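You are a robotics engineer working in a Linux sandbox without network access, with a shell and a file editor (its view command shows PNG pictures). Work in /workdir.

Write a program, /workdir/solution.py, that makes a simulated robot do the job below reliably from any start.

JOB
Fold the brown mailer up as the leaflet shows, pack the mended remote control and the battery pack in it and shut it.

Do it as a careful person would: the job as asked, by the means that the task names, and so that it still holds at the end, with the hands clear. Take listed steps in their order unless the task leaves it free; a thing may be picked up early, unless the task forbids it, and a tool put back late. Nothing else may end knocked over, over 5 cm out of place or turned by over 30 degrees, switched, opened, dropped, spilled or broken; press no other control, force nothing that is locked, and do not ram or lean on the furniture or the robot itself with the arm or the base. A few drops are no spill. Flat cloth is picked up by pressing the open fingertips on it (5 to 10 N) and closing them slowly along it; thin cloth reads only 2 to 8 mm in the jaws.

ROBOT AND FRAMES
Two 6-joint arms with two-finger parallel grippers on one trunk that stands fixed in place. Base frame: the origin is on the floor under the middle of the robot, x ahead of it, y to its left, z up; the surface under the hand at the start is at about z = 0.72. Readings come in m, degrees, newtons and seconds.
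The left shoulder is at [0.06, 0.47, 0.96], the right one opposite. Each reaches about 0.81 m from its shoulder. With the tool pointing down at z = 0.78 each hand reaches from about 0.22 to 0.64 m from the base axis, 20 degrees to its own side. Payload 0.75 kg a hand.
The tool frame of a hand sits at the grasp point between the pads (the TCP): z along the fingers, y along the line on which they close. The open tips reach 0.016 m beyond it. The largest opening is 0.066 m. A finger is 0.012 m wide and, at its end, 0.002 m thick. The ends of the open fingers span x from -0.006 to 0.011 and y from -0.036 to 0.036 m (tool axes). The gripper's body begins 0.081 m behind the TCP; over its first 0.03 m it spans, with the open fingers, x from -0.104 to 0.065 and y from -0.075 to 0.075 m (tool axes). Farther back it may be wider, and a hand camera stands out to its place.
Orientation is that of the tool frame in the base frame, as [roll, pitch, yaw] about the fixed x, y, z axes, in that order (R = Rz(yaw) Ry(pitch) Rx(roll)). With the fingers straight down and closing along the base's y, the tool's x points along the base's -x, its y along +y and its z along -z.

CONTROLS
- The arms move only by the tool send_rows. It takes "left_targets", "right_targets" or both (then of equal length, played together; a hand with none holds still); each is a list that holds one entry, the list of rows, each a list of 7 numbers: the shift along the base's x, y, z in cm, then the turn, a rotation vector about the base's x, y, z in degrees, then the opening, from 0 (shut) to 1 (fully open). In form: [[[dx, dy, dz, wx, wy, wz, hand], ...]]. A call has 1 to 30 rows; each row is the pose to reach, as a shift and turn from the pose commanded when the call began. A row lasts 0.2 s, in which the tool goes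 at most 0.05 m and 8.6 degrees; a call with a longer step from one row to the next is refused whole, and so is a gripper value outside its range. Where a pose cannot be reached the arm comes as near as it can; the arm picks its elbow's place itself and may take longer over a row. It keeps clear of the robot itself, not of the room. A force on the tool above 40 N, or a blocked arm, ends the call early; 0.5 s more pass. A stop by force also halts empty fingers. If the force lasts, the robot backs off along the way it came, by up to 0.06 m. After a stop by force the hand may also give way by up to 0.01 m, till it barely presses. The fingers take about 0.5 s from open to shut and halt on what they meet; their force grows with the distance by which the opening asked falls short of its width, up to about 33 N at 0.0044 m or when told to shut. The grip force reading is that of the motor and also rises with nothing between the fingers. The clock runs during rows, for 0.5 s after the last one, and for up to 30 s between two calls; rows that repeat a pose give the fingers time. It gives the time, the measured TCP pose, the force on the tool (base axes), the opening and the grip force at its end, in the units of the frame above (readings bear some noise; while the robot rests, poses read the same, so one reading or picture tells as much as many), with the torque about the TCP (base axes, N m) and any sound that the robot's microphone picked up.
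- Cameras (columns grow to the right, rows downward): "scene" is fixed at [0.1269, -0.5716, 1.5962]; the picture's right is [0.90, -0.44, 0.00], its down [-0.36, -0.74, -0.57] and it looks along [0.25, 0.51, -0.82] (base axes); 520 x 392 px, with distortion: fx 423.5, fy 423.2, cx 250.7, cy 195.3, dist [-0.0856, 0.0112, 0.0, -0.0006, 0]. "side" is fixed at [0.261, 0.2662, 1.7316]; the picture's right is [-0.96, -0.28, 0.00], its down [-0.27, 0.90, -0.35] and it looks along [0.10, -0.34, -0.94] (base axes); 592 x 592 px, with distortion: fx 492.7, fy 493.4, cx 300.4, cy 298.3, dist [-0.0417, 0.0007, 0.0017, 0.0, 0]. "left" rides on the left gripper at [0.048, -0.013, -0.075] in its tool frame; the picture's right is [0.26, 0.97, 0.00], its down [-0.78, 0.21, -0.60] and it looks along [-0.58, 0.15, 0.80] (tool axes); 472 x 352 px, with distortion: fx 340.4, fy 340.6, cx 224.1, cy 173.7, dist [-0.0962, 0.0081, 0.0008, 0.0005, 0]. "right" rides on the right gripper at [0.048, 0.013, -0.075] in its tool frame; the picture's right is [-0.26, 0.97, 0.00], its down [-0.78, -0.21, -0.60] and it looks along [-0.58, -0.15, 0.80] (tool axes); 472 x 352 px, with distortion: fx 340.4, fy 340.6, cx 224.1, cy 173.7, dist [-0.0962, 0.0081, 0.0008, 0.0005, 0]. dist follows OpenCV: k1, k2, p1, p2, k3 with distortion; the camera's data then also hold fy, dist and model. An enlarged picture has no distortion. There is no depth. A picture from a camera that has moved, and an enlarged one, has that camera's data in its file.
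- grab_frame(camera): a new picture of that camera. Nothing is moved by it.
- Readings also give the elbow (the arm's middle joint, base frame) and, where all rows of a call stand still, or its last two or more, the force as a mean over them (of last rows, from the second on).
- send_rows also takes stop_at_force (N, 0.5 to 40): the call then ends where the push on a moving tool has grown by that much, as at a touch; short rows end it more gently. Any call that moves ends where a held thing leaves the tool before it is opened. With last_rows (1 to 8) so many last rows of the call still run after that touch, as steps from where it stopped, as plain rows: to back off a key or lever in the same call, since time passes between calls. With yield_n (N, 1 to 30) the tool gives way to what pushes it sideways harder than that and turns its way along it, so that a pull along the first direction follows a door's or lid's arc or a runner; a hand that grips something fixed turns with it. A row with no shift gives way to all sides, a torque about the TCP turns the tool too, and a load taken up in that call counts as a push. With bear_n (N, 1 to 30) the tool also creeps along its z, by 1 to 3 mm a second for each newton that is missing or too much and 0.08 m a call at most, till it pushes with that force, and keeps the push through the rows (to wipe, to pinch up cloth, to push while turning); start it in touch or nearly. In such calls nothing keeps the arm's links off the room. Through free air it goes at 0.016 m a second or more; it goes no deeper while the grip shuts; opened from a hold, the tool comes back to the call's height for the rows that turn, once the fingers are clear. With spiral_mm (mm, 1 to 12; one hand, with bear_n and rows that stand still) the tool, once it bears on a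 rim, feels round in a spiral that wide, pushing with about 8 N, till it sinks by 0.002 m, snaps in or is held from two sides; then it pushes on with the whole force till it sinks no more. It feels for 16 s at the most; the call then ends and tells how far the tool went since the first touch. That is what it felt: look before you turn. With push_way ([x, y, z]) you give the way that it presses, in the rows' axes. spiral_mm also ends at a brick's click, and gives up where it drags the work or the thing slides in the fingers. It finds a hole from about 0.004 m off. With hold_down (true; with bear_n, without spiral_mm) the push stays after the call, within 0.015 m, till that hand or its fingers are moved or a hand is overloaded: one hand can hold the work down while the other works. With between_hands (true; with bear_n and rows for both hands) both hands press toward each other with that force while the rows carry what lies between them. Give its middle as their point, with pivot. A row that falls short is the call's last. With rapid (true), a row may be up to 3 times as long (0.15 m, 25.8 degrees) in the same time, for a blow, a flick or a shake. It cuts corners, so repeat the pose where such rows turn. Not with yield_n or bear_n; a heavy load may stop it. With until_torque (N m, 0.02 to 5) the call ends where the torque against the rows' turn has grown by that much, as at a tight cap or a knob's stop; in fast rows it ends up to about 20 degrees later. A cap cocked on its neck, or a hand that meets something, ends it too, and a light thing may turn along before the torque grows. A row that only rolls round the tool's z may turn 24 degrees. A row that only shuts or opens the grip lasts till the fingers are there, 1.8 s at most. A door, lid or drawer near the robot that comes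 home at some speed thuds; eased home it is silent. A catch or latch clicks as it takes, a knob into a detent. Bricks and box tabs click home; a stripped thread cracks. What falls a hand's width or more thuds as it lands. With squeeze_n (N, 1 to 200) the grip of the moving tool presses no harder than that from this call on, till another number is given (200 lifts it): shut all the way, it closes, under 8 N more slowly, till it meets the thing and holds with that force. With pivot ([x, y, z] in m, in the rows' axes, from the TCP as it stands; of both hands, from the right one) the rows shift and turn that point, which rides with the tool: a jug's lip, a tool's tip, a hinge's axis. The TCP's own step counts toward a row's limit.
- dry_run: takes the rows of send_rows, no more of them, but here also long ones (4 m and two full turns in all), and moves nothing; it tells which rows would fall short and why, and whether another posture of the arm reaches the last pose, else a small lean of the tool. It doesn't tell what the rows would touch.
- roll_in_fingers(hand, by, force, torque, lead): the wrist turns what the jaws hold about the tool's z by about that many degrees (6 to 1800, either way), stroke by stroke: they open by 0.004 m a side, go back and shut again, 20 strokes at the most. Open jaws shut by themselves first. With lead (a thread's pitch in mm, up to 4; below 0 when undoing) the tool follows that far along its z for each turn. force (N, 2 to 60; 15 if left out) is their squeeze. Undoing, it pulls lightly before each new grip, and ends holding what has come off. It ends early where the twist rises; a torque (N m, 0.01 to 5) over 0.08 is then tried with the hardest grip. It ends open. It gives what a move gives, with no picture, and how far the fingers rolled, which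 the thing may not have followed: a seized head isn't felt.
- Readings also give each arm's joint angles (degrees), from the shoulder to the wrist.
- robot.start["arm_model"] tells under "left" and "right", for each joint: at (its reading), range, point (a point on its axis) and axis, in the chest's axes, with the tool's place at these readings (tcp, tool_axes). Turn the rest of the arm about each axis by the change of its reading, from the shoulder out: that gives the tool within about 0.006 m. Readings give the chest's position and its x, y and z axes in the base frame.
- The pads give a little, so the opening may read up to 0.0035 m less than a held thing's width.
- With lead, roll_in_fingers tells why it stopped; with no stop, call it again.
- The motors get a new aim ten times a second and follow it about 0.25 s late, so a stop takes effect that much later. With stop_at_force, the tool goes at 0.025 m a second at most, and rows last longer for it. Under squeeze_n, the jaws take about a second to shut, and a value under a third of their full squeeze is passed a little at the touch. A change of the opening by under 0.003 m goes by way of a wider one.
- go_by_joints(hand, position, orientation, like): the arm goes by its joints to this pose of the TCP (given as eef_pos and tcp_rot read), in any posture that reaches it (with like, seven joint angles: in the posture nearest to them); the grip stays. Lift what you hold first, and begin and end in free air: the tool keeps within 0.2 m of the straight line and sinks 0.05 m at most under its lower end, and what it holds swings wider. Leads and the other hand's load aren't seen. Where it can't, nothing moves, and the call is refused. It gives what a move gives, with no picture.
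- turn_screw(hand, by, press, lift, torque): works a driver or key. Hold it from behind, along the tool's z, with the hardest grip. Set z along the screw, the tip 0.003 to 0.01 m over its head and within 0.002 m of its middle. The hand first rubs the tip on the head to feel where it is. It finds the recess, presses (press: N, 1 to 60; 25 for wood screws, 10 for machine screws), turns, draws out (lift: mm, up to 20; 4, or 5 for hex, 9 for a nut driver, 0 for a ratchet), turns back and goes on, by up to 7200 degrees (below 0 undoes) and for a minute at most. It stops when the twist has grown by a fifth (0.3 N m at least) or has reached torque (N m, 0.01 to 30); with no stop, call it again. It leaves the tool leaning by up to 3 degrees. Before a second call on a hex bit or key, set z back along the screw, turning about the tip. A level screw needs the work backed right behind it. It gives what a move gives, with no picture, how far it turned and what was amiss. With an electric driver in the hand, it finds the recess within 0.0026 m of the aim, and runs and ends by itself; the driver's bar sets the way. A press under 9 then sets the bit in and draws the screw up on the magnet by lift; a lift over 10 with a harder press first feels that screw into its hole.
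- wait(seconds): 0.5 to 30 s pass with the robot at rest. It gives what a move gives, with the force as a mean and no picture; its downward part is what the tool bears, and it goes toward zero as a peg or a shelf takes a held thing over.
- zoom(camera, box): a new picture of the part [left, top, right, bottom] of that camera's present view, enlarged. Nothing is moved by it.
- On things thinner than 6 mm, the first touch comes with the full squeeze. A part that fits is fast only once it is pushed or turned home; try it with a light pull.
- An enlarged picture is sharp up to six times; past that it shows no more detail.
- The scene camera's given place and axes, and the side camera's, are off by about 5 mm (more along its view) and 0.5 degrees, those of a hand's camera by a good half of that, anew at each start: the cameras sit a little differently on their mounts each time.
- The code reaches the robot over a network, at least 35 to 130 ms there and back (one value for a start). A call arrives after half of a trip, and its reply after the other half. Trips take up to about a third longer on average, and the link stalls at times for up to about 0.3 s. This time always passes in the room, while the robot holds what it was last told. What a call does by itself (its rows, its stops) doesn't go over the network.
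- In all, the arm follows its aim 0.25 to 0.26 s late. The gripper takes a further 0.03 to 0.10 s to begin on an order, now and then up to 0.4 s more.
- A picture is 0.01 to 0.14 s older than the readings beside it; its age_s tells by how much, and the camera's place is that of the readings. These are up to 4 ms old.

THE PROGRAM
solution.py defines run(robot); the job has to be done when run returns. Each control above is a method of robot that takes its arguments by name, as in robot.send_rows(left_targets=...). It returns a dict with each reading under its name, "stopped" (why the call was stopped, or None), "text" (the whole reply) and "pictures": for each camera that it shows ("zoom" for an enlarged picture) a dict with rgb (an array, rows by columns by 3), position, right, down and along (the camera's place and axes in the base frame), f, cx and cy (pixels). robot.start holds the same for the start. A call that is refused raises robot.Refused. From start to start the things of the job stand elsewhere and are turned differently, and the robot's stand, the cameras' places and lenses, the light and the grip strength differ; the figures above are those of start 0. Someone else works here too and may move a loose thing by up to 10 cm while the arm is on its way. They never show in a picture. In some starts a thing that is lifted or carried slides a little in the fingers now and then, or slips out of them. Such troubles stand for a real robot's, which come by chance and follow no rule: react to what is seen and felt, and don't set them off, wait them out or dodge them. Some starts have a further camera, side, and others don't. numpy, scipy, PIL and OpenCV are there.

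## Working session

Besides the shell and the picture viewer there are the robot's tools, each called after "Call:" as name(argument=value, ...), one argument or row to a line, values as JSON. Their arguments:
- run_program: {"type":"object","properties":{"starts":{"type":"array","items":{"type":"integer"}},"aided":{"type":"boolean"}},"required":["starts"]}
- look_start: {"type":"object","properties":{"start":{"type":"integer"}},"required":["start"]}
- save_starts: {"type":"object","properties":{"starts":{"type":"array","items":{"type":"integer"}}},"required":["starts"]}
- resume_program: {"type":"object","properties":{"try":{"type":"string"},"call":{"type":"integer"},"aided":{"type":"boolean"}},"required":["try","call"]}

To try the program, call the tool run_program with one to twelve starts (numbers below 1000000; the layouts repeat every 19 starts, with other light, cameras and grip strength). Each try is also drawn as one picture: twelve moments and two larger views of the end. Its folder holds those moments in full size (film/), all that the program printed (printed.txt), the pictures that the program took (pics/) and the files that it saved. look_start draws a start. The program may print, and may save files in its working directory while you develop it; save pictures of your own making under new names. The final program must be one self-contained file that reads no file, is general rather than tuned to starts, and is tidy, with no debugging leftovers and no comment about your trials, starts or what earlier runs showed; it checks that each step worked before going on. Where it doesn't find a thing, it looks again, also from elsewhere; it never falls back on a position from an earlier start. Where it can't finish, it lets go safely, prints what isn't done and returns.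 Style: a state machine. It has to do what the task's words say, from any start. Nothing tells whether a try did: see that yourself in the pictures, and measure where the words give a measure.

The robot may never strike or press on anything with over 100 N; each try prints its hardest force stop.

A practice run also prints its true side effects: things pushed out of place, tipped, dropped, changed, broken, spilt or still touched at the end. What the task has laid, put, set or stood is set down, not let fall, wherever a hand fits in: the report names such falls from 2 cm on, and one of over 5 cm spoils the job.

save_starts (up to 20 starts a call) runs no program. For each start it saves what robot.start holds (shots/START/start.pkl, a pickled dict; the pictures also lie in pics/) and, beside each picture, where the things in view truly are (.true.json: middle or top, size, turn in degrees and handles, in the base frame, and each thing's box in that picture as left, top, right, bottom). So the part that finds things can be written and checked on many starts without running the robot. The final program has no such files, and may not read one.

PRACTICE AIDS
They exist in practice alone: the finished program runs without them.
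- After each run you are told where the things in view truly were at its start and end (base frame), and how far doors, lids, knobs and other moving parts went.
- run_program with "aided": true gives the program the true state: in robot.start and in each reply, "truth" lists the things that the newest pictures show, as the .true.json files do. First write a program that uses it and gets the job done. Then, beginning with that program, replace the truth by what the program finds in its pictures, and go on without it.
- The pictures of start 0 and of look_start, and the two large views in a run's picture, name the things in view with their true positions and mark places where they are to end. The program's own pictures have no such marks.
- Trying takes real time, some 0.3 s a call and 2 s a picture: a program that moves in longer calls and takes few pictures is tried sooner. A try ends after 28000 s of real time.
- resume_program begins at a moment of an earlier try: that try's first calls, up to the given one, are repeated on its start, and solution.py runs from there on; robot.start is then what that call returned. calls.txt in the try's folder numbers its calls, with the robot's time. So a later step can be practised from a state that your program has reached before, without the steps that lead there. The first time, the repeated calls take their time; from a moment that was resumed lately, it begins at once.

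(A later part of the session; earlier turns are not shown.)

```bash
cd /workdir; cat src/c_move.py src/d_see.py
```

```text
# ---------------------------------------------------------------- strokes
# Poses are those of the right hand in the mailer's frame (mm, degrees, newtons).
# "end" is 1 for the back wall and -1 for the front wall.

def vec(*values):
    return np.array(values, float)


def sincos(degrees):
    return np.sin(np.radians(degrees)), np.cos(np.radians(degrees))


def stance(bearing, elevation, roll):
    """Axes of the hand.

    The wrist lies at that bearing (0 to the right, 90 toward the lid) and elevation from the fingertips.
    With roll 0 the large camera is on top, with roll 90 toward the lid.
    """
    return turn(Z, bearing) @ turn(Y, -elevation) @ turn(X, -roll) @ tool_axes(-X, -Y)


class Stroke(Way):
    """A way given in the mailer's frame for the right hand; the left hand takes its mirror image."""

    def __init__(self, arm, mailer):
        super().__init__(arm)
        self.mailer = mailer

    @property
    def frame(self):
        return self.mailer.axes @ np.diag([-self.arm.side, 1.0, 1.0])

    @property
    def point(self):
        return (self.tip - self.mailer.origin) @ self.frame * 1000

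    def world(self, point, axes):
        tip = self.tip if point is None else self.mailer.origin + self.frame @ point / 1000
        return tip, self.R if axes is None else self.frame @ axes @ np.diag([1.0, -self.arm.side, 1.0])

    def move(self, point=None, axes=None, grip=None, push=None, step=25.0, degrees=6.0):
        push = None if push is None else self.frame @ push
        return self.to(*self.world(point, axes), grip, push, step / 1000, degrees)

    def shift(self, x, y, z, **more):
        return self.move(self.point + vec(x, y, z), **more)

    def fly(self, point, axes, grip=None):
        return self.swing(*self.world(point, axes), grip)

    def ease(self):
        """Stop pushing."""
        return self.move(push=np.zeros(3))


def in_step(*strokes):
    """Let the shorter strokes wait for the longest."""
    count = max(len(stroke.rows) for stroke in strokes)
    for stroke in strokes:
        stroke.stay(count - len(stroke.rows))


def bending(angle, rest, full):
    """The share of its full resistance that a crease puts up at this angle."""
    return np.clip((angle - rest) / max(14, full - rest), 0, 1)


def heel(axes):
    """How far the lower corner of a fingertip lies below its middle."""
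    return 5 * abs(axes[2, 0]) * Z


def on_wall(end, angle, x, reach, off):
    """A point that far from the crease of the front or back wall, off its outer side."""
    s, c = sincos(angle)
    return vec(x, end * (WALL_Y + reach * c + off * s), CARD / 2 + reach * s - off * c)


def wall_normal(end, angle):
    s, c = sincos(angle)
    return vec(0, -end * s, c)


def on_side(outer, top, inner, reach, off):
    """A point on the inner side wall, off its outer side."""
    s, c = sincos(np.cumsum([outer, top, inner]))
    lengths = vec(TOP_X - SIDE_X, INNER_X - TOP_X, reach)
    return vec(SIDE_X + lengths @ c + off * s[2], 0, CARD / 2 + lengths @ s - off * c[2])


def on_lid(back, lid, x, along, flap=0, beyond=0, off=0):
    """A point along the lid, or beyond it on the tuck flap, off the outer side."""
    s, c = sincos(np.cumsum([back, lid, flap]))
    lengths = vec(LID_Y - WALL_Y, along, beyond)
    return vec(x, WALL_Y + lengths @ c + off * s[2], CARD / 2 + lengths @ s - off * c[2])


class Pinch:
    """One finger presses the flat card down; the other takes the rim beyond a crease and lifts it."""

    def __init__(self, anchor, bearing, axes, hinge, crease, askew=False):
        self.anchor, self.across, self.axes = anchor, turn(Z, bearing) @ Y, axes
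        self.hinge, self.crease, self.askew = vec(*hinge, CARD / 2), crease, askew

    def pose(self, tilt, angle, width):
        lean = turn(np.cross(Z, self.across), tilt)
        across, axes = lean @ self.across, lean @ self.axes
        rim = self.anchor - across * (width + 3) + self.askew * 5 * np.cross(self.across, Z)
        lifted = self.hinge + turn(self.crease, angle) @ (rim - self.hinge)
        T = turn(self.crease, angle / 2 if self.askew else angle)
        foot = self.anchor + heel(T @ axes)
        T = spin(np.cross(unit(T @ (rim - self.anchor)), unit(lifted - (foot if self.askew else self.anchor)))) @ T
        T = turn(T @ Z, self.askew * np.interp(angle, [0, 6, 35, 50], [0, 2, 2, 0.6])) @ T
        closing = np.linalg.norm(rim - self.anchor) - np.linalg.norm(lifted - self.anchor)
        return foot - T @ across * (width + 2 - closing) / 2, T @ axes


SIDE_PINCH = Pinch(vec(154, -4.7, CARD), 33, stance(33, 90, 180), (TOP_X, 0), -Y, askew=True)
BACK_PINCH = Pinch(vec(100.6, 54.05, CARD), 176, stance(-4, 92, 0), (0, WALL_Y), X)
FRONT_PINCH = Pinch(vec(70, -56.5, CARD), 0, stance(0, 80, 0), (0, -WALL_Y), -X)


def lid_fork(angle):
    """Half-open jaws astride the side of the tuck flap, while the back wall stands at this angle."""
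    elevation = np.interp(angle, [6, 12, 25, 40, 60, 80, 100, 120, 140, 160], [35, 26, 15, 8, 5, 0, 0, -8, -14, -23])
    axes = turn(X, angle) @ stance(np.interp(angle, [25, 60], [-8, 0]), elevation,
                                   np.interp(angle, [60, 120, 176], [-90, -75, -90]))
    width = np.interp(angle, [6, 14], [40, 28])
    across = axes[:, 1] * np.sign(axes[:, 1] @ wall_normal(1, angle))
    under = on_wall(1, angle, 62, 193, 2 + max(0, 20 * np.tan(np.radians(elevation - 5))))
    return under + across * width / 2, axes, width / 66


def front_fork(angle):
    """Half-open jaws astride the top of the front wall, the outer finger against it."""
    width = np.interp(angle, [20, 35, 50], [66, 40, 26])
    outside = on_wall(-1, angle, 25, 61, 1.5) + vec(0, 1, -12) if angle < 90 else on_wall(-1, angle, 25, 49, 1.5)
    return outside + Y * width / 2, stance(0, 58, 0), width / 66


def ear_touch(end, angle):
    """Shut fingers against the outside of an ear."""
    (s, c), off = sincos(angle), np.interp(angle, [0, 60, 125, 160], [9, 5, 5, 7])
    knots = [0, 45, 90, 125, 160]
    if end > 0:
        axes = stance(np.interp(angle, knots, [16, 9, 0, -8, -10]), np.interp(angle, knots, [40, 44, 47, 47, 47]), -90)
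    else:
        axes = stance(np.interp(angle, knots, [-8, -8, 0, 2, 10]), np.interp(angle, knots, [40, 42, 44, 44, 38]),
                      np.interp(angle, [0, 90], [-35, -90]))
    return vec(EAR_X + 43 * c + off * s, end * (WALL_Y - 43 * s + off * c), 13), axes, 0


def wing_touch(back, angle):
    """Shut fingers against the outside of a lid wing; the lid gives way a little."""
    (s, c), off = sincos(angle), np.interp(angle, [0, 60, 125, 160], [8, 5, 5, 7])
    lid = np.interp(angle, [-10, 20, 60, 100, 140], [0, 8, 5, 0, -2])
    point = on_lid(back, lid, WING_X + 43 * c + off * s, 62, off=off * c - 43 * s)
    return point, stance(np.interp(angle, [0, 60, 145], [26, 10, -8]), 15, -100), 0


def flap_fork(back, angle, lead, width):
    """Narrow jaws astride the side of the tuck flap, rolled ahead of it by lead."""
    return (on_lid(back, 0, 67, 114, angle, 17),
            turn(X, back + angle) @ turn(Z, 21) @ turn(X, lead) @ stance(0, 0, -90), width / 66)


def lid_span(back, lid, flap, heading=None):
    """One finger on the outside of the lid; the other on the tuck flap, or wide open along a heading."""
    back = np.interp(lid, [0, 15], [back, 89])
    on_top = on_lid(back, lid, 40, 80, off=2.5)
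    span = on_lid(back, lid, 40, 114, flap, 25, 2.5) - on_top if heading is None else turn(X, heading) @ Y * 66
    axes = turn(X, np.degrees(np.arctan2(-span[2], -span[1]))) @ stance(0, np.interp(lid, [0, 40], [25, 38]), 180)
    return on_top + span / 2, axes, min(np.linalg.norm(span) / 66, 1)


# Shut fingers under the inner side wall: x, z, and the push along x and z.
SIDE_RAISE = [(220, 5, -1, 0), (209, 19, -2.5, 1), (194, 35, -2.5, 1), (169, 55, -2.5, 1), (153, 72, -2, 0.7),
              (126, 84, -1.6, 0), (97, 88, -1.6, -0.3), (78, 86.5, -1.5, -1), (64, 81, -1.2, -2), (56, 70, -1, -2.6)]

# The side wall rolled down between the jaws: its three creases, the inner finger's reach along the inner wall,
# the hand's elevation, the x of the outer finger, and the push along x and z.
SIDE_ROLL = np.array([
    (48, 42, 3, 33, 72, 200, -0.5, 0), (68, 48, 3, 33, 72, 200, -1.2, -0.3), (84, 58, 4, 33, 72, 200, -1.6, -1),
    (88, 70, 5, 33, 72, 200, -1.6, -2), (89, 81, 8, 33, 72, 200, -1.2, -3), (90, 90, 11, 35, 72, 115, -1, -3),
    (90, 97, 20, 42, 78, 104, -2, -4), (90, 98, 38, 48, 87, 101, -2, -4), (90, 98, 58, 50, 95, 100.2, -2, -3),
    (90, 88, 83, 50, 92.5, 100, -2, -1), (90, 78, 102, 50, 89, 99.7, -2, -1)])


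def side_roll(stage):
    """Pose, grip and push at a stage of SIDE_ROLL."""
    *creases, reach, elevation, outer_x, push_x, push_z = (
        np.interp(stage, np.arange(len(SIDE_ROLL)), column) for column in SIDE_ROLL.T)
    finger = on_side(*creases, reach, np.interp(sum(creases), [100, 180, 270], [3.5, 2.5, 1.5])) - 6 * Y
    s, c = sincos(elevation)
    width, lean = min(66, (outer_x - finger[0]) / s), np.interp(finger[0], [90, 130], [8, 4])
    axes = turn(X, lean) @ stance(lean - 8, elevation, np.interp(finger[0], [110, 180], [-90, -78]))
    return finger + vec(s, 0, -c) * width / 2, axes, width / 66, vec(push_x, 0, push_z)


# ---------------------------------------------------------------- seeing
# Lengths are millimetres in the base frame here.

CALIBRATION_SPREAD = np.r_[0.03, 0.015, 0.015, 0.06, 0.03, 0.06, [0.003] * 3, [0.007] * 3, [0.003] * 3, [0.005] * 3]
FINGER = np.array([(x, y, z) for z, xs, ys in ((18, (-7, 12), (-1.5, 5)), (-45, (-30, 32), (3, 40)))
                   for x in xs for y in ys], float)

SWING = {"front": (0, 105), "back": (0, 105), "lid": (-15, 96), "flap": (-15, 115), "outer": (0, 96), "top": (0, 105),
         "inner": (-6, 120)}


def sample(image, points):
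    points = points.astype(np.float32)
    return cv2.remap(image, points[..., 0], points[..., 1], cv2.INTER_LINEAR)


class View:
    """One picture: which pixels show card and which the bare table, and where its camera was."""

    def __init__(self, picture, arm=None):
        self.arm, self.slip = arm, np.zeros(6)
        self.focal = np.array([picture["f"], picture.get("fy", picture["f"])])
        self.centre = np.array([picture["cx"], picture["cy"]])
        self.eye = axes, place = camera_pose(picture)
        if arm:
            self.eye, R = arm.eye, axes @ arm.eye[0].T
            self.q = arm.solve(place - R @ (arm.eye[1] + TIP), R, arm.q)
        self.locate()
        lens = np.array([[self.focal[0], 0, self.centre[0]], [0, self.focal[1], self.centre[1]], [0, 0, 1]])
        self.rgb = cv2.undistort(picture["rgb"], lens, np.array(picture.get("dist", [0] * 5), float))
        self.classify()

    def locate(self):
        axes, place = self.eye
        if self.arm:
            tip, R = self.arm.pose(self.q)
            axes, place = R @ axes @ spin(self.arm.mount[3:]), tip + R @ (place + self.arm.mount[:3])
        self.axes, self.place = spin(self.slip[3:]) @ axes, place * 1000 + self.slip[:3]

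    def project(self, points):
        seen = (points - self.place) @ self.axes
        return self.centre + self.focal * seen[..., :2] / np.maximum(seen[..., 2:], 15)

    def rays(self, pixels):
        """Directions through pixels, of depth one."""
        flat = (np.asarray(pixels, float) - self.centre) / self.focal
        return np.concatenate([flat, np.ones_like(flat[..., :1])], -1) @ self.axes.T

    def classify(self):
        colour = cv2.GaussianBlur(self.rgb.astype(np.float32), (0, 0), 0.6) + 4
        red, green, blue = np.moveaxis(np.log(colour), 2, 0)
        free = np.pad(np.ones(np.subtract(red.shape, 4), np.uint8), 2)
        if self.arm:
            for side in (1, -1):
                finger = (FINGER + Y * self.arm.opening * 500) * [1, side, 1] / 1000 - TIP - self.eye[1]
                seen = finger @ self.eye[0]
                corners = self.centre + self.focal * seen[:, :2] / np.maximum(seen[:, 2:], 0.005)
                cv2.fillConvexPoly(free, cv2.convexHull(corners.astype(np.int32)), 0)
        self.free, light, warmth = free > 0, colour[..., 1], red - (green + blue) / 2
        bright = self.free & (light > 0.55 * np.percentile(light[self.free], 90))
        warmth -= np.percentile(warmth[bright], 10)
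        bare = bright & (warmth < 0.12)
        self.light = light / np.median(light[bare])
        yellow = self.free & (green - blue - np.median((green - blue)[bare]) > 0.3 + 1.3 * (red - green))
        dark = self.free & (warmth < 0.22) & (self.light < 0.36)
        self.card = (self.free & ~yellow & (warmth > 0.22) & (self.light > 0.08)).astype(np.float32)
        self.table = (self.free & (warmth < 0.22) & (self.light > (0.17 if self.arm else 0.36))).astype(np.float32)
        self.warmth = np.clip(warmth, 0, 0.42)
        self.slope = np.dstack([cv2.Sobel(green, -1, 1, 0), cv2.Sobel(green, -1, 0, 1)]) / 8
        self.votes = {"card": self.card - self.table}
        for name, mask in (("yellow", yellow), ("dark", dark)):
            closed = cv2.morphologyEx(mask.astype(np.float32), cv2.MORPH_CLOSE, np.ones((5, 5)))
            self.votes[name] = (2 * closed - 1) * self.free

    def poll(self, votes, solids):
        """Sum of the votes that these convex solids cover."""
        mask = np.zeros(votes.shape, np.uint8)
        for corners in solids:
            cv2.fillConvexPoly(mask, cv2.convexHull((self.project(corners) * 16).astype(np.int32)), 1, cv2.LINE_8, 4)
        return cv2.mean(votes, mask)[0] * cv2.countNonZero(mask)

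    def depth(self, frames, pixels):
        """Depth of the mailer along the rays through these pixels; infinite where they miss it."""
        turns, shifts = frames
        start = np.einsum("ki,kij->kj", self.place - shifts, turns)[:, None]
        rays = self.rays(pixels) @ turns
        nearest = np.full(len(pixels), np.inf)
        for face in (0, CARD):
            depth = (face - start[..., 2]) / (rays[..., 2] + 1e-12)
            spot = np.clip((start + rays * depth[..., None])[..., :2] * 2 + 600.5, 0, 1199).astype(int)
            hit = (BLANK[spot[..., 1], spot[..., 0]] == np.arange(len(NAMES))[:, None]) & (depth > 0)
            nearest = np.minimum(nearest, np.where(hit, depth, np.inf).min(0))
        return nearest

    def contours(self, frames, chosen=slice(None)):
        """The rim points in sight: places, panels, pixels, normals, and whether the table lies behind them."""
        panel, cut = RIM_PANEL[chosen], RIM_CUT[chosen]
        turns = frames[0][panel]
        middle = np.einsum("nij,nj->ni", turns, RIM[chosen]) + frames[1][panel]
        outward, up = np.einsum("nij,nj->ni", turns, RIM_NORMAL[chosen]), turns[:, :, 2]
        sight = self.place - middle
        facing, cut_shows = (up * sight).sum(1), (outward * sight).sum(1) > 0
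        edge = middle + up * (np.sign(facing) * np.where(cut_shows, -CARD / 2, CARD / 2))[:, None]
        pixels = self.project(edge)
        along = self.project(edge + np.cross(up, outward)) - pixels
        length = np.linalg.norm(along, axis=1) + 1e-9
        normals = along[:, ::-1] * [1, -1] / length[:, None]
        normals *= np.sign(((self.project(edge + outward) - pixels) * normals).sum(1))[:, None]
        depth = -sight @ self.axes[:, 2]
        shown = (depth > 30) & (sample(self.free.astype(np.float32), pixels[None])[0] > 0.9)
        shown &= (self.depth(frames, pixels) > depth - 7) & (length * depth > 0.3 * self.focal[0])
        behind = self.depth(frames, pixels + 2.5 * normals)
        clear = np.isinf(behind)
        shown &= clear | (cut & (behind > depth + 12))
        edge = np.where((cut_shows & ~clear)[:, None], middle, edge)[shown]
        return edge, panel[shown], self.project(edge), normals[shown], clear[shown]

    def strength(self, pixels, normals, clear, offsets):
        """How much like the mailer's rim the picture looks at these offsets from the points."""
        line = pixels[:, None] + normals[:, None] * offsets[None, :, None]
        step = normals[:, None]
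        inside = sample(self.card, line - 2.5 * step)
        against_table = (sample(self.warmth, line - step) - sample(self.warmth, line + step)) / 0.25
        against_card = sum(weight * np.abs((sample(self.slope, line + shift * step) * step).sum(2))
                           for shift, weight in ((-1.2, 0.3), (0, 0.4), (1.2, 0.3))) / 0.08
        return inside * np.where(clear[:, None], against_table * sample(self.table, line + 2.5 * step),
                                 against_card * sample(self.card, line + 3 * step))

    def matches(self, frames, reach):
        """Rim points with the pixels where they are seen, their normals and their weights."""
        points, panel, pixels, normals, clear = self.contours(frames)
        if not len(points):
            return points, panel, pixels, normals, np.zeros(0)
        offsets = np.arange(-reach - 1, reach + 1.1, 0.5)
        strength = self.strength(pixels, normals, clear, offsets)
        best = (strength * np.exp(-0.5 * (offsets / reach) ** 2)).argmax(1).clip(1, len(offsets) - 2)
        before, peak, after = (strength[np.arange(len(best)), best + k] for k in (-1, 0, 1))
        found = offsets[best] + 0.25 * np.clip((before - after) / np.minimum(before - 2 * peak + after, -1e-6), -1, 1)
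        weights = (peak > 0.45) * np.where(clear, 1.0, 0.3)
        return points, panel, pixels + normals * found[:, None], normals, weights

    def calibration_slopes(self):
        """How the camera shifts and turns with each figure of its arm's calibration."""
        axes, place, columns = self.axes, self.place, []
        for figures in (self.arm.offsets, self.arm.stand, self.arm.mount):
            for k in range(6):
                figures[k] += 1e-5
                self.locate()
                columns.append(np.r_[self.place - place, log_turn(self.axes @ axes.T)] / 1e-5)
                figures[k] -= 1e-5
        self.locate()
        return np.array(columns).T


def fit(mailer, views, spread, slip, reaches, arms=()):
    """Bring the model's rims onto those in the pictures.

    spread tells how far the mailer's state may be off, slip how far each camera may be (mm, radians).
    The given arms are calibrated on the way. Returns the uncertainty left in the state.
    """
    start, count = mailer.state.copy(), len(mailer.state)
    first_view = count + 18 * len(arms)
    prior = np.r_[spread, np.tile(CALIBRATION_SPREAD, len(arms)), np.tile(np.repeat(slip, 3), len(views))] ** -2.0
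    for reach in reaches:
        found = [view.matches(mailer.frames(), reach) for view in views]
        frames, scale = mailer.frames(), max(0.8, reach / 3)
        away = np.concatenate([mailer.state - start, *[np.r_[a.offsets, a.stand, a.mount] for a in arms],
                               *[view.slip for view in views]])
        axes = np.einsum("kij,kj->ki", frames[0], CREASE)
        hinges = np.einsum("kij,kj->ki", frames[0], HINGE) + frames[1]
        rows, errors, weights = [], [], []
        for number, (view, (points, panel, targets, normals, weight)) in enumerate(zip(views, found)):
            pixels = view.project(points)
            pull = np.stack([((view.project(points + 0.1 * axis) - pixels) * normals).sum(1) / 0.1
                             for axis in (X, Y, Z)], 1)
            camera = -np.hstack([pull, np.cross(points - view.place, pull)])
            slopes = np.zeros((len(points), len(prior)))
            slopes[:, :2] = pull[:, :2]
            swing = np.cross(axes, points[:, None] - hinges)
            slopes[:, 2:count] = np.radians((swing * pull[:, None]).sum(2)) * CARRIED[panel]
            slopes[:, first_view + 6 * number:][:, :6] = camera
            if view.arm in arms:
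                slopes[:, count + 18 * arms.index(view.arm):][:, :18] = camera @ view.calibration_slopes()
            rows.append(slopes)
            errors.append(((targets - pixels) * normals).sum(1))
            weights.append(weight)
        slopes, errors, weights = np.vstack(rows), np.concatenate(errors), np.concatenate(weights)
        change = np.zeros(len(prior))
        for softness in (2.0, 1.3, 1.0):
            left = (errors - slopes @ change) / (scale * softness)
            trust = weights / (1 + left ** 2) ** 2 / (1.5 * scale) ** 2
            normal = slopes.T @ (slopes * trust[:, None]) + np.diag(prior)
            change = np.linalg.solve(normal, slopes.T @ (trust * errors) - prior * away)
        mailer.state += change[:count]
        for arm, figures in zip(arms, change[count:first_view].reshape(-1, 3, 6)):
            arm.offsets, arm.stand, arm.mount = np.array([arm.offsets, arm.stand, arm.mount]) + figures
        for view, figures in zip(views, change[first_view:].reshape(-1, 6)):
            view.slip += figures
            view.locate()
    return np.sqrt(np.diag(np.linalg.inv(normal)))[:count]


def climb(thing, views, figures, steps):
    """Shift the given figures of the state, in ever finer steps, for as long as the model covers the thing better."""
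    best = thing.cover(views)
    for step in steps:
        better = True
        while better:
            better = False
            for k in figures:
                for change in (step, -step) if k < 2 else (step / 2, -step / 2):
                    thing.state[k] += change
                    score = thing.cover(views)
                    if score > best + 1:
                        best, better = score, True
                        break
                    thing.state[k] -= change
    return best


def search(thing, views, places, yaws):
    """Find a thing near the best of these places and turns."""
    tried = []
    for place in places:
        for yaw in yaws:
            thing.state[:3] = *place, yaw
            tried.append((thing.cover(views), *place, yaw))
    results = []
    for _, *thing.state[:3] in sorted(tried, reverse=True)[:8]:
        results.append((climb(thing, views, (0, 1, 2), (16, 8, 4, 2, 1)), *thing.state[:3]))
    thing.state[:3] = max(results)[1:]


def grid(xs, ys):
    return [(x, y) for x in xs for y in ys]


def rim_marks(mailer, views):
    """For each rim point in sight, how well an edge shows there, from 0 to 1."""
    frames, marks = mailer.frames(), [np.zeros(0)]
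    for view in views:
        _, _, pixels, normals, clear = view.contours(frames)
        if len(pixels):
            marks.append(view.strength(pixels, normals, clear, np.arange(-1.5, 1.6, 0.75)).max(1).clip(0, 1))
    return np.concatenate(marks)


def likeness(mailer, views):
    return mailer.cover(views) + 12 * (rim_marks(mailer, views) - 0.5).sum()


def scan(mailer, views, crease):
    """Try a crease at all angles and keep the one that looks best."""
    start, scores = mailer[crease], []
    low, high = SWING.get(crease if isinstance(crease, str) else crease[0], (-45, 125))
    for angle in [start, *np.arange(low, high, 3.0)]:
        mailer[crease] = angle
        scores.append((likeness(mailer, views) - 0.3 * abs(angle - start), angle))
    mailer[crease] = max(scores)[1]
    return abs(mailer[crease] - start) > 4


def measure(mailer, views, creases, earlier):
    """Update the mailer's state from pictures, and tell whether the model then agrees with them.

    The named creases may stand at any angle; the search begins at the expected angles and at the earlier ones.
    """
    named, results = [figure(crease) for crease in creases], []
    starts = [mailer.state.copy(), mailer.state.copy()]
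    starts[1][named] = earlier[named]
    spread = np.r_[10, 10, 3, [2.0] * (len(NAMES) - 1)]
    spread[named] = 8
    for mailer.state in starts[:1 + bool(named)]:
        for _ in range(3):
            climb(mailer, views, (0, 1, 2), (8, 4, 2))
            fit(mailer, views, spread, (0.6, 0.0015), (6, 4, 2))
            if not any([scan(mailer, views, crease) for crease in creases]):
                break
        fit(mailer, views, spread, (0.6, 0.0015), (3, 2, 2))
        results.append((likeness(mailer, views), mailer.state.tolist()))
    mailer.state = np.array(max(results)[1])
    marks = rim_marks(mailer, views)
    mailer.q = len(marks), np.mean(marks > 0.45)
    return len(marks) > 60 * len(views) and np.mean(marks > 0.45) > 0.7


def spot(item, views):
    """Find an item in pictures; tell whether it is clearly there."""
    view = views[0]
    count, _, sizes, middles = cv2.connectedComponentsWithStats((view.votes[item.colour] > 0).astype(np.uint8))
    rays = view.rays(middles[1:][sizes[1:, cv2.CC_STAT_AREA] > 60])
    places = view.place + rays * ((TABLE * 1000 + item.size[2] - view.place[2]) / rays[:, 2:])
    places = [place[:2] for place, ray in zip(places, rays) if ray[2] < 0 and 180 < place[0] < 650]
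    if not places:
        return False
    search(item, views, places, range(0, 180, 15))
    return item.cover(views) > 0.9 * sum(view.poll(np.ones_like(view.card), item.solid()) for view in views) > 0
```

```bash
cd /workdir; cat src/e_hands.py src/z_run.py
```

```text
# ---------------------------------------------------------------- what the hands do

BENCH = Place(350, 0, -90)
LOOKOUT = vec(240, -20, 290), stance(0, 88, 0)
SURVEY = [((210, -90, 140), (50, 100, 90)), ((250, 90, 150), (-10, 20, -135)), ((140, -110, 220), (50, 20, 135)),
          ((230, -100, 220), (-20, 30, 90)), ((210, 20, 130), (30, 30, 45)), ((160, 80, 120), (-10, 110, -90)),
          ((130, -100, 220), (-40, 60, -90))]


class Hands:
    """The moves that fold the mailer. Each leaves the hands free and notes the angles that it should have made."""

    def __init__(self, robot):
        self.robot, self.body = robot, Body(robot)
        self.left, self.right = self.arms = self.body.left, self.body.right
        self.play, self.go = self.body.play, self.body.go
        self.mailer = Mailer(*BENCH.state)

    def way(self, arm):
        return Stroke(arm, self.mailer)

    def other(self, arm):
        return self.left if arm is self.right else self.right

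    def picture(self, arm=None):
        """A new picture from a hand's camera, or from the scene camera."""
        camera = arm.name if arm else "scene"
        return View(self.robot.grab_frame(camera=camera)["pictures"][camera], arm)

    def stand_back(self, *arms):
        self.play(*[Stroke(arm, BENCH).fly(*LOOKOUT, 1).stay(2) for arm in arms])
        for arm in arms:
            self.body.regain(arm)

    def look(self, *creases, arm=None):
        """See where the mailer is and how it is folded; the named creases may have changed much."""
        arms = [arm] if arm else self.arms
        self.stand_back(*arms)
        views = [self.picture(arm) for arm in arms]
        if measure(self.mailer, views, creases):
            return
        views.append(self.picture())
        search(self.mailer, views, grid(range(250, 501, 40), range(-160, 161, 40)), range(-150, -20, 20))
        if not measure(self.mailer, views, NAMES[1:]):
            raise Trouble("the mailer is not seen clearly")

    def survey(self):
        """Find the flat blank, and calibrate both arms by pictures of it from many sides."""
        self.stand_back(*self.arms)
        scene = self.picture()
        search(self.mailer, [scene], grid(range(240, 441, 50), range(-150, 301, 50)), range(-180, 180, 20))
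        views = [self.picture(arm) for arm in self.arms]
        for point, angles in SURVEY:
            self.play(*[Stroke(arm, BENCH).fly(vec(*point), stance(*angles)).stay(2) for arm in self.arms])
            views += [self.picture(arm) for arm in self.arms]
        spread = np.r_[15, 15, 2, [0.01] * (len(NAMES) - 1)]
        fit(self.mailer, views, spread, (0.3, 0.001), (45, 35, 25, 15, 8, 4, 2, 2), self.arms)
        return views

    def hold(self, arm, point, axes, press, grip=0, meanwhile=()):
        """Press the mailer down with the fingertips."""
        point = point + heel(axes) + CARD * Z
        self.go(self.way(arm).fly(point + 80 * Z, axes, grip).move(point + 8 * Z), *meanwhile, within=0.003)
        self.play(self.way(arm).move(point, step=4).move(push=-press * Z))

    def hold_side(self, arm, meanwhile=()):
        self.hold(arm, vec(154, 0, 0), stance(0, 46, 0), 18, 1, meanwhile)

    def lifting(self, arm):
        return self.way(arm).ease().shift(0, 0, 6).shift(20, 0, 80)

    def clamp(self, arm, x, press):
        """Hold the tray by its front wall."""
        point = on_wall(-1, self.mailer["front"] + 2, x, 46, 0)
        self.go(self.way(arm).fly(point + vec(45, 0, 70), stance(0, 58, 0), 0.45).move(point))
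        self.play(self.way(arm).move(grip=0).stay(2).move(push=-press * Z), squeeze_n=200)

    def unclamp(self, arm):
        self.play(self.way(arm).ease().shift(0, 0, 1, grip=0.5).stay(2).shift(25, 0, 60).shift(70, 0, 20))

    def slide(self, goal):
        """Drag the mailer to a place and turn, with a fingertip on each side wall."""
        way = goal - self.mailer.state[:3]
        sledge = Place(*self.mailer.state[:3] + Z * way[2] / 2)
        point, axes = vec(128, 10, 4.5), stance(4, 60, 0)
        self.go(*[Stroke(arm, sledge).fly(point + 50 * Z, axes, 0).move(point + 8 * Z) for arm in self.arms],
                within=0.002)
        strokes = [Stroke(arm, sledge).move(point, step=4).move(push=-7 * Z).stay(2) for arm in self.arms]
        count = int(max(np.linalg.norm(way[:2]) / 10, abs(way[2]) / 3)) + 1
        for _ in range(count):
            sledge.state += way / count
            for stroke in strokes:
                stroke.move(point, axes, push=2.8 * unit(point - stroke.point) - 7 * Z)
            in_step(*strokes)
        self.play(*[stroke.stay(2).ease().shift(0, 0, 5).shift(40, 0, 60) for stroke in strokes])
        self.mailer.state[:3] = goal

    def nip(self, arm, pinch, tilt, press=24, meanwhile=()):
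        """Set a pinch on the card and close it; tell the width that it holds."""
        point, axes = pinch.pose(tilt, 0, 66)
        self.go(self.way(arm).fly(point + 40 * Z, axes, 1).move(point + 7 * Z), *meanwhile, within=0.0007)
        self.play(self.way(arm).move(point, step=4).move(push=-press * Z))
        self.play(self.way(arm).move(*pinch.pose(tilt, 0, 62), 60 / 66).stay()
                  .move(*pinch.pose(tilt, 0, 60), 45 / 66).stay(2), squeeze_n=14)
        return arm.opening * 1000

    def unnip(self, arm, pinch, tilt, angle, width):
        point, axes = pinch.pose(tilt, angle, width)
        across = axes[:, 1] * np.sign(axes[:, 1] @ pinch.across)
        stroke = self.way(arm).move(point - across * (33 - arm.opening * 500), axes, 1, -4 * Z).stay().ease()
        stroke.shift(*(10 * Z - 3 * pinch.across)).shift(*(50 * Z - 10 * pinch.across - 10 * X * pinch.askew))
        self.play(stroke, squeeze_n=200)

    def pinch_up(self, arm, pinch, tilt, top, squeezes):
        """Break a crease of the flat card, so that a finger fits under the panel beyond it."""
        width = self.nip(arm, pinch, tilt)
        if width < 54:
            return self.unnip(arm, pinch, tilt, 0, width)
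        for angles, squeeze in zip(((1.5, 3.5, 6, 9, 14, 20, 26), np.linspace(32, top, 4)), squeezes):
            stroke = self.way(arm)
            for angle in angles:
                stroke.move(*pinch.pose(tilt, angle, width), degrees=8)
            self.play(stroke, squeeze_n=squeeze)
        self.unnip(arm, pinch, tilt, top, width)

    def raise_back(self, tilt):
        """The left hand lifts the back a little; the right slips astride the flap and swings lid and back wall up."""
        left, right = self.arms
        point, axes, grip = lid_fork(5.5)
        ready = self.way(right).fly(point + vec(45, 0, 50), axes, grip).move(point + 34 * X)
        width = self.nip(left, BACK_PINCH, tilt, 22, [ready])
        lift = self.way(left)
        for angle in (2, 5, 8, 11):
            lift.move(*BACK_PINCH.pose(tilt, angle, width))
        under = self.way(right).stay(5).move(point, step=17)
        self.play(lift, under.move(*lid_fork(9), degrees=10).move(*lid_fork(13), degrees=10), squeeze_n=13)
        self.unnip(left, BACK_PINCH, tilt, 11, width)
        self.hold(left, vec(-25, -20, -3), stance(10, 48, -90), 17)
        stroke = self.way(right)
        for angle in range(16, 107, 6):
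            stroke.move(*lid_fork(angle), 1.5 * bending(angle, -10, 95) * wall_normal(1, angle), degrees=12)
        for angle in (94, 82, 72, 62, 54, 46):
            stroke.move(*lid_fork(angle), 1.2 * bending(angle, 46, 106) * wall_normal(1, angle), degrees=15)
        self.play(stroke.shift(50, 0, 0, grip=0.6).shift(40, -10, 10))
        self.play(self.lifting(left).shift(130, 0, 20))
        self.mailer["back"], self.mailer["lid"] = 45, 4

    def fold_front(self):
        """Fold the front wall far over and keep it there a while, so that it springs back to upright."""
        left, right = self.arms
        start = max(10, self.mailer["front"])

        def bend(stroke, angles, rest, full):
            for angle in angles:
                s, c = sincos(angle)
                stroke.move(*front_fork(angle), 5.5 * bending(angle, rest, full) * wall_normal(-1, angle)
                            + 3 * max(0, c) * vec(0, c, -s))
            return stroke

        point, axes, grip = front_fork(start)
        point = np.maximum(point - 6 * Y, vec(-np.inf, -np.inf, 8))
        holder = stance(15, 58, 30)
        self.hold(left, vec(22, 0 if start < 40 else 28, 0), holder, 16, 0,
                  [self.way(right).fly(point + vec(60, 0, 60), axes, grip)])
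        self.go(self.way(right).move(point), within=0.0015)
        stroke = self.way(right).move(*front_fork(start), 3 * Y)
        if start < 40:
            bend(stroke, np.linspace(start + 5, 100, 12), start, 45)
            self.play(bend(stroke, (85, 70, 55), 48, 100).move(front_fork(48)[0] - 4 * Y, push=0 * Z))
            aside = vec(18, 28, 5.5)
            self.play(self.way(left).ease().shift(0, 0, 8).move(aside + 8 * Z).stay()
                      .move(aside, step=4).move(push=-15 * Z))
            stroke, start = self.way(right), 48
        self.play(bend(stroke, np.linspace(start, 150, 13), start, 100).move(push=vec(0, 2.9, -9.6)).stay(2))
        self.body.wait(9)
        stroke = bend(self.way(right), np.linspace(144, 90, 6), 88, 150)
        self.play(stroke.shift(0, -10, 0, push=0 * Z).shift(20, 0, 50).shift(80, 0, 30))
        self.play(self.lifting(left).move(vec(156, 0, 120)))
        self.mailer["front"] = 86

    def fold_back(self):
        """The right hand swings the lid far over; the left presses the back wall down for a while."""
        left, right = self.arms
        start = self.mailer["back"] + 0.6 * self.mailer["lid"]
        point, axes, _ = lid_fork(start)
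        point = point - 4 * wall_normal(1, start)
        self.hold_side(left, [self.way(right).fly(vec(220, 100, 190), axes, 0.6)])
        self.go(self.way(right).move(point + 45 * X), within=0.0015)
        swing = self.way(right).move(point, step=15)
        for angle in np.linspace(start + 8, 140, 13):
            swing.move(*lid_fork(angle), 1.55 * bending(angle, start, 95) * wall_normal(1, angle), degrees=15)
        self.play(swing)
        self.play(self.way(left).ease().shift(0, 0, 6).shift(30, 20, 60, grip=0).move(vec(150, 75, 90), stance(28, 50, 0))
                  .move(on_wall(1, 128, 25, 48, 30)).move(on_wall(1, 128, 25, 48, 10)))
        press, swing = self.way(left), self.way(right)
        for angle in np.linspace(130, 152, 5):
            press.move(on_wall(1, angle, 25, 48, 5.5), push=2.1 * (wall_normal(1, angle) - 2 * Z))
            swing.move(*lid_fork(min(angle + 6, 151)), 0 * Z, degrees=15)
            in_step(press, swing)
        self.play(press.move(push=vec(0, -0.5, -11)).stay(2), swing)
        self.body.wait(9)
        press = self.way(left).move(on_wall(1, 148, 25, 48, 6), push=-5 * Z).move(on_wall(1, 140, 25, 48, 12), push=0 * Z)
        self.play(press.move(on_wall(1, 130, 25, 48, 40)).move(vec(120, 110, 110)).shift(60, -10, 30),
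                  self.way(right).stay().move(*lid_fork(146)).move(*lid_fork(140)))
        swing = self.way(right)
        for angle in np.linspace(132, 90, 6):
            swing.move(*lid_fork(angle), 1.3 * bending(angle, 88, 150) * wall_normal(1, angle), degrees=15)
        self.play(swing.shift(50, 0, 0, grip=0.8).shift(70, 0, 0))
        self.mailer["back"], self.mailer["lid"] = 86, 6

    def overbend(self, arm, touch, normal, start, top, force):
        """Push a flap far round with shut fingers, keep it there, and let it come back to a right angle."""
        stroke = self.way(arm)
        for angle in np.linspace(start, top, int((top - start) / 9) + 2):
            stroke.move(*touch(angle), force * bending(angle, start, start) * normal(angle), degrees=15)
        self.play(stroke)
        self.body.wait(7)
        stroke = self.way(arm)
        for angle in np.linspace(top - 12, 76, 6):
            stroke.move(*touch(angle), force * bending(angle, 86, top) * normal(angle), degrees=15)
        self.play(stroke.shift(35, 0, 15))

    def fold_ear(self, arm, end):
        ear = ("back ear" if end > 0 else "front ear", -arm.side)
        start = np.clip(self.mailer[ear] - 6, -20, 68)
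        point, axes, _ = ear_touch(end, start - 10)
        self.go(self.way(arm).fly(point + vec(50, 5 * end, 45), axes, 0).move(point + vec(25, 0, 4)).move(point),
                within=0.002)
        self.overbend(arm, lambda angle: ear_touch(end, angle),
                      lambda angle: vec(*sincos(angle), 0) * [-1, -end, 0], start, 142, 2.1)
        self.mailer[ear] = 86

    def right_front(self, arm):
        """Push the front wall just past upright, so that it rests nearer to it."""
        def astride(angle, width):
            s, c = sincos(angle)
            return on_wall(-1, angle, 25, 49, 1.5) + Y * (width / 2 - max(0, 12 * c / s)), stance(0, 58, 0), width / 66

        start = min(self.mailer["front"], 84)
        point, axes, grip = astride(start - 8, 44)
        self.go(self.way(arm).fly(point + vec(30, 0, 70), axes, grip).move(point), within=0.002)
        stroke = self.way(arm)
        for angle in np.linspace(start, 95, 6):
            stroke.move(*astride(angle, 30), 2 * Y)
        self.play(stroke.stay(12).move(*astride(75, 36), 0 * Z).shift(25, 0, 60).move(vec(170, -10, 110)))
        self.mailer["front"] = 85

    def right_back(self, arm):
        """Push the back wall just past upright."""
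        start = min(self.mailer["back"], 84)
        point, behind = on_wall(1, start - 6, 78, 42, 8), vec(200, 110, 75)
        self.go(self.way(arm).fly(behind, stance(26, 30, -80), 0).move(point + vec(50, 22, 15)).move(point),
                within=0.002)
        stroke = self.way(arm)
        for angle in np.linspace(start, 96, 4):
            stroke.move(on_wall(1, angle, 78, 42, 6), push=-2 * Y)
        self.play(stroke.stay(12).move(point, push=0 * Z).move(point + vec(50, 22, 15)).move(behind))
        self.mailer["back"] = 85

    def raise_side(self, arm):
        """Push a side wall up and over from beneath its rim."""
        x, z = SIDE_RAISE[0][:2]
        self.go(self.way(arm).fly(vec(x + 24, -6, z + 50), stance(-9, 52, 0), 0).move(vec(x + 14, -6, z + 1)))
        stroke = self.way(arm)
        for x, z, push_x, push_z in SIDE_RAISE:
            stroke.move(vec(x, -6, z), push=vec(push_x, 0, push_z), step=10)
        self.play(stroke)
        self.body.wait(4)
        self.play(self.way(arm).move(vec(72, -6, 88), push=0 * Z).move(vec(110, -6, 96)).move(vec(175, -6, 100)))
        self.mailer["outer", -arm.side] = self.mailer["top", -arm.side] = 50

    def roll_side(self, arm):
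        """Roll the inner wall over the ears and down between the jaws, and press its tabs home."""
        point, axes, *_ = side_roll(0)
        self.go(self.way(arm).fly(point + 40 * X, axes, 1))
        for first in (0, 5):
            stroke = self.way(arm)
            for stage in np.linspace(first, first + 5, 21):
                stroke.move(*side_roll(stage), step=14)
            self.play(stroke)
        self.play(self.way(arm).shift(0, 0, -0.5, grip=0).stay(3))
        self.play(self.way(arm).shift(0, 0, -1, push=-9 * Z).stay(4), squeeze_n=7)
        self.play(self.way(arm).shift(-4, 0, 2, grip=0.33, push=0 * Z).stay().shift(-4, 0, 55, grip=0.5).shift(50, 0, 30),
                  squeeze_n=200)
        for crease, angle in (("outer", 90), ("top", 81), ("inner", 98)):
            self.mailer[crease, -arm.side] = angle

    def fold_flap(self, arm):
        """Take the tuck flap between the fingers and roll it over."""
        back, start = self.mailer["back"] + 0.65 * self.mailer["lid"], self.mailer["flap"]
        point, axes, grip = flap_fork(back, start, 0, 44)
        self.go(self.way(arm).fly(point + 90 * X, axes, grip).move(point))
        stroke = self.way(arm).move(*flap_fork(back, start, 8, 10)).move(*flap_fork(back, start, 24, 10), degrees=8)
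        for angle in np.linspace(start + 8, 112, 14):
            stroke.move(*flap_fork(back, angle, 26, 10), degrees=9)
        self.play(stroke)
        stroke = self.way(arm)
        for angle in np.linspace(102, 62, 5):
            stroke.move(*flap_fork(back, angle, 20, 10), degrees=12)
        self.play(stroke.move(*flap_fork(back, 56, 0, 30), degrees=12).shift(70, 0, 0).shift(50, -10, 0))
        self.mailer["flap"] = 56

    def fold_wing(self, arm):
        wing = ("wing", -arm.side)
        back, start = self.mailer["back"] + 0.5 * self.mailer["lid"], np.clip(self.mailer[wing] - 15, -40, 62)
        point, axes, _ = wing_touch(back, start - 7)
        self.go(self.way(arm).fly(point + vec(65, 12, 10), axes, 0).move(point), within=0.002)
        self.overbend(arm, lambda angle: wing_touch(back, angle), lambda angle: -vec(*sincos(angle), 0), start, 145, 3)
        self.play(self.way(arm).move(vec(210, 0, 160)))
        self.mailer[wing] = 86

    def shut_lid(self):
        """Bring the lid down with one finger while the other curls the flap in behind the front wall."""
        left, right = self.arms
        back, start = self.mailer["back"], min(self.mailer["lid"], 20) - 8
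        point, axes, grip = lid_span(back, start, 50)
        self.hold(left, vec(95, 0, 62), stance(0, 50, 0), 15, 1, [self.way(right).fly(point + vec(130, 12, 10), axes, grip)])
        self.go(self.way(right).move(point), within=0.0015)

        def push(lid, share=1.0):
            return share * (3 * wall_normal(1, back + lid) - 1.5 * Z)

        stroke = self.way(right)
        for lid in np.linspace(start + 8, 70, 22):
            flap = np.interp(lid, [0, 15, 45, 56], [56, 62, 104, 113])
            stroke.move(*lid_span(back, lid, flap), push(lid), degrees=8)
        self.play(stroke)
        stroke = self.way(right).move(*lid_span(back, 72, 0, 212), push(72))
        for lid in np.linspace(75, 90, 4):
            stroke.move(*lid_span(back, lid, 0, 205), push(lid, 1 + (lid - 72) / 12))
        self.play(stroke.stay(2).move(push=-12 * Z).stay(2))
        self.body.wait(8)
        self.play(self.way(right).ease().shift(10, -8, 25).shift(80, 0, 60))
        self.play(self.lifting(left))
        for crease in ("back", "lid", "flap", ("wing", 1), ("wing", -1)):
            self.mailer[crease] = 90

    def let_go(self):
        """Loosen both hands and draw them back the way the fingers point."""
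        for arm in self.arms:
            way = Way(arm).to(push=np.zeros(3)).by(0.001 * Z, grip=min(1, arm.opening / FULL_OPENING + 0.25)).stay(2)
            if way.tip[2] < TABLE + 0.27:
                way.by(-0.06 * way.R[:, 2]).by(vec(0, 0.04 * arm.side, 0.04))
            self.play(way, squeeze_n=200)


def run(robot):
    Job(robot).run()
```

```bash
cd /workdir; cat src/f_job.py
```

```text
# ---------------------------------------------------------------- the job

FLAT_PLACE, WORK_PLACE = vec(315, 0, -90), vec(385, 0, -90)
PINCH_TILTS = (-2.5, -3.2, -2.0)
EARS = [(name, side) for side in (1, -1) for name in ("back ear", "front ear")]
VANTAGES = [(370, -340), (460, -230), (400, -450), (300, -240)]

# Each item, its turn on the table as the hand likes it, the hand's axes on it, its width in the jaws,
# its place in the tray, and where it is lowered from.
PACKING = [
    (Item("remote control", "dark", (128, 42, 16)), 0, stance(0, 83, 180), 42, vec(0, -8, 0), vec(0, -26, 66)),
    (Item("battery pack", "yellow", (56, 34, 16)), 90, turn(X, 25) @ stance(0, 90, -90), 56,
     vec(0, 35, 0), vec(0, -35, 70))]


class Job(Hands):
    """A state machine: each state does one thing, looks at the result and names the next state."""

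    def __init__(self, robot):
        super().__init__(robot)
        self.attempts = Counter()
        self.unpacked = list(PACKING)

    def attempt(self, what, limit=4):
        """Count an attempt and tell its number, from 0; give up after the limit."""
        self.attempts[what] += 1
        if self.attempts[what] > limit:
            raise GiveUp("could not " + what)
        return self.attempts[what] - 1

    def tilt(self, what):
        return PINCH_TILTS[self.attempt(what, 6) % len(PINCH_TILTS)]

    def off(self, place, distance, degrees):
        away = self.mailer.state[:3] - place
        return np.linalg.norm(away[:2]) > distance or abs(away[2]) > degrees

    def bring_to(self, place, distance=14, degrees=4):
        while self.off(place, distance, degrees):
            self.attempt("slide the mailer into place", 10)
            self.slide(place)
            self.look()

    def begin(self):
        self.attempt("find the flat mailer", 3)
        self.survey()
        self.look()
        return "side creases"

    def side_creases(self):
        self.bring_to(FLAT_PLACE, 8, 3)
        arms = [arm for arm in (self.right, self.left) if self.mailer["top", -arm.side] < 9]
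        if not arms:
            return "lid up"
        self.pinch_up(arms[0], SIDE_PINCH, self.tilt("lift the %s side" % arms[0].name), 50, (13, 12))
        self.mailer["top", -arms[0].side] = 12
        self.look(("top", -arms[0].side))
        return "side creases"

    def lid_up(self):
        if self.mailer["back"] > 28:
            return "front wall"
        self.bring_to(FLAT_PLACE, 8, 3)
        self.raise_back(self.tilt("lift the lid off the table"))
        self.look("back", "lid")
        return "lid up"

    def front_wall(self):
        if self.mailer["front"] > 78:
            return "back wall"
        self.bring_to(WORK_PLACE, 10, 3)
        if self.mailer["front"] < 8.5:
            self.pinch_up(self.right, FRONT_PINCH, self.tilt("lift the front wall"), 46, (10, 8))
            self.mailer["front"] = 13
        else:
            self.attempt("fold the front wall up")
            self.fold_front()
        self.look("front", ("front ear", 1), ("front ear", -1))
        return "front wall"

    def back_wall(self):
        if self.mailer["back"] > 78:
            return "ears"
        self.bring_to(WORK_PLACE)
        self.attempt("fold the back wall up")
        self.fold_back()
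        self.look("back", "lid", ("back ear", 1), ("back ear", -1))
        return "back wall"

    def ears(self):
        self.bring_to(WORK_PLACE, 22, 6)
        for arm in (self.right, self.left):
            ends = [end for end, name in ((1, "back ear"), (-1, "front ear")) if self.mailer[name, -arm.side] < 76]
            if ends:
                self.attempt("fold the %s ears in" % arm.name)
                self.hold_side(self.other(arm))
                for end in ends:
                    self.fold_ear(arm, end)
                self.play(self.lifting(self.other(arm)))
                self.look("front", "back", ("back ear", -arm.side), ("front ear", -arm.side))
                return "ears"
        return "walls upright"

    def walls_upright(self):
        leaning = [wall for wall in ("front", "back") if self.mailer[wall] < 84]
        if not leaning or self.attempt("set the walls upright", 99) >= 2:
            return "side walls"
        self.hold_side(self.right)
        if "front" in leaning:
            self.right_front(self.left)
        if "back" in leaning:
            self.right_back(self.left)
        self.play(self.lifting(self.right))
        self.look("front", "back")
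        return "walls upright"

    def side_walls(self):
        for arm in (self.right, self.left):
            creases = [(name, -arm.side) for name in ("outer", "top", "inner")]
            if sum(self.mailer[crease] for crease in creases) < 255:
                self.attempt("lock the %s side wall" % arm.name)
                self.clamp(self.other(arm), 45, 10)
                if self.mailer[creases[0]] < 30:
                    self.raise_side(arm)
                    self.look(*creases, arm=arm)
                if self.mailer[creases[0]] >= 30:
                    self.roll_side(arm)
                self.unclamp(self.other(arm))
                self.look(*creases)
                return "side walls"
        return "pack"

    def find(self, item):
        """Look for an item from above, from one place after another."""
        for place in VANTAGES:
            self.play(Stroke(self.right, Place(*place, 180)).fly(vec(20, 0, 250), stance(0, 58, 180), 1).stay(2))
            if spot(item, [self.picture(self.right)]):
                return
        raise Trouble("the %s is not seen" % item.name)

    def pack(self):
        if not self.unpacked:
            return "lid flaps"
        (item, yaw, axes, width, goal, above), arm = self.unpacked[0], self.right
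        self.attempt("pack the " + item.name, 6)
        self.find(item)
        point = 4 * Z + heel(axes)
        for _ in range(3):
            item.state[2] = yaw + (item.state[2] - yaw + 90) % 180 - 90
            before = item.origin
            self.play(Stroke(arm, item).fly(point + 100 * Z + 35 * unit(axes[:, 0] * [1, 1, 0]), axes, 1).stay(2))
            if not spot(item, [self.picture(arm)]):
                return "pack"
            if np.linalg.norm(item.origin - before) < 0.015:
                break
        item.state[2] = yaw + (item.state[2] - yaw + 90) % 180 - 90
        self.go(Stroke(arm, item).move(point + 28 * Z, axes))
        self.play(Stroke(arm, item).move(point, step=8).stay())
        self.play(Stroke(arm, item).move(grip=0).stay(2), squeeze_n=20)
        if abs(arm.opening * 1000 - width + 1) > 4:
            self.play(Stroke(arm, item).shift(0, 0, 1, grip=1).stay(2).shift(0, 0, 100), squeeze_n=200)
            return "pack"
        self.body.carrying = True
        self.play(Stroke(arm, item).move(point + 38 * Z, step=12))
        point = point + goal + 3.5 * Z
        self.go(self.way(arm).fly(vec(240, -10, 48), axes).move(vec(190, -30, 105)).move(point + above + vec(0, -8, 22))
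                .move(point + above))
        self.play(self.way(arm).move(point + 0.15 * above, step=10).move(point, step=3).move(push=-2 * Z))
        self.body.carrying = False
        self.play(self.way(arm).shift(0, 0, 0.5, grip=min(1, (width + 6) / 66), push=0 * Z).stay(2)
                  .move(point + above, step=12).shift(0, -15, 30).move(vec(170, -40, 150)), squeeze_n=200)
        self.unpacked.pop(0)
        self.look()
        return "pack"

    def lid_flaps(self):
        for arm in (self.right, self.left):
            wing, flap = ("wing", -arm.side), arm is self.right and self.mailer["flap"] < 40
            if flap or self.mailer[wing] < 80:
                self.attempt("fold the lid's flaps with the %s hand" % arm.name)
                self.clamp(self.other(arm), -45, 14)
                if flap:
                    self.fold_flap(arm)
                if self.mailer[wing] < 80:
                    self.fold_wing(arm)
                self.unclamp(self.other(arm))
                self.look(wing, "flap")
                return "lid flaps"
        return "shut"

    def shut(self):
        if self.mailer["lid"] > 84:
            return None
        self.attempt("shut the lid")
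        self.shut_lid()
        self.look("lid", "flap", ("wing", 1), ("wing", -1))
        return "shut"

    def recover(self):
        self.attempt("go on after mishaps", 8)
        self.body.carrying = False
        self.let_go()
        self.look(*NAMES[1:])

    def run(self, state="begin"):
        upset = False
        try:
            while state:
                try:
                    if upset:
                        self.recover()
                    upset = False
                    state = getattr(self, state.replace(" ", "_"))()
                except (Trouble, self.robot.Refused) as trouble:
                    print("%s: %s" % (state, trouble))
                    upset = True
            print("The mailer is folded, packed and shut.")
        except GiveUp as reason:
            print("Not done: %s; the steps from '%s' on are left." % (reason, state))
```

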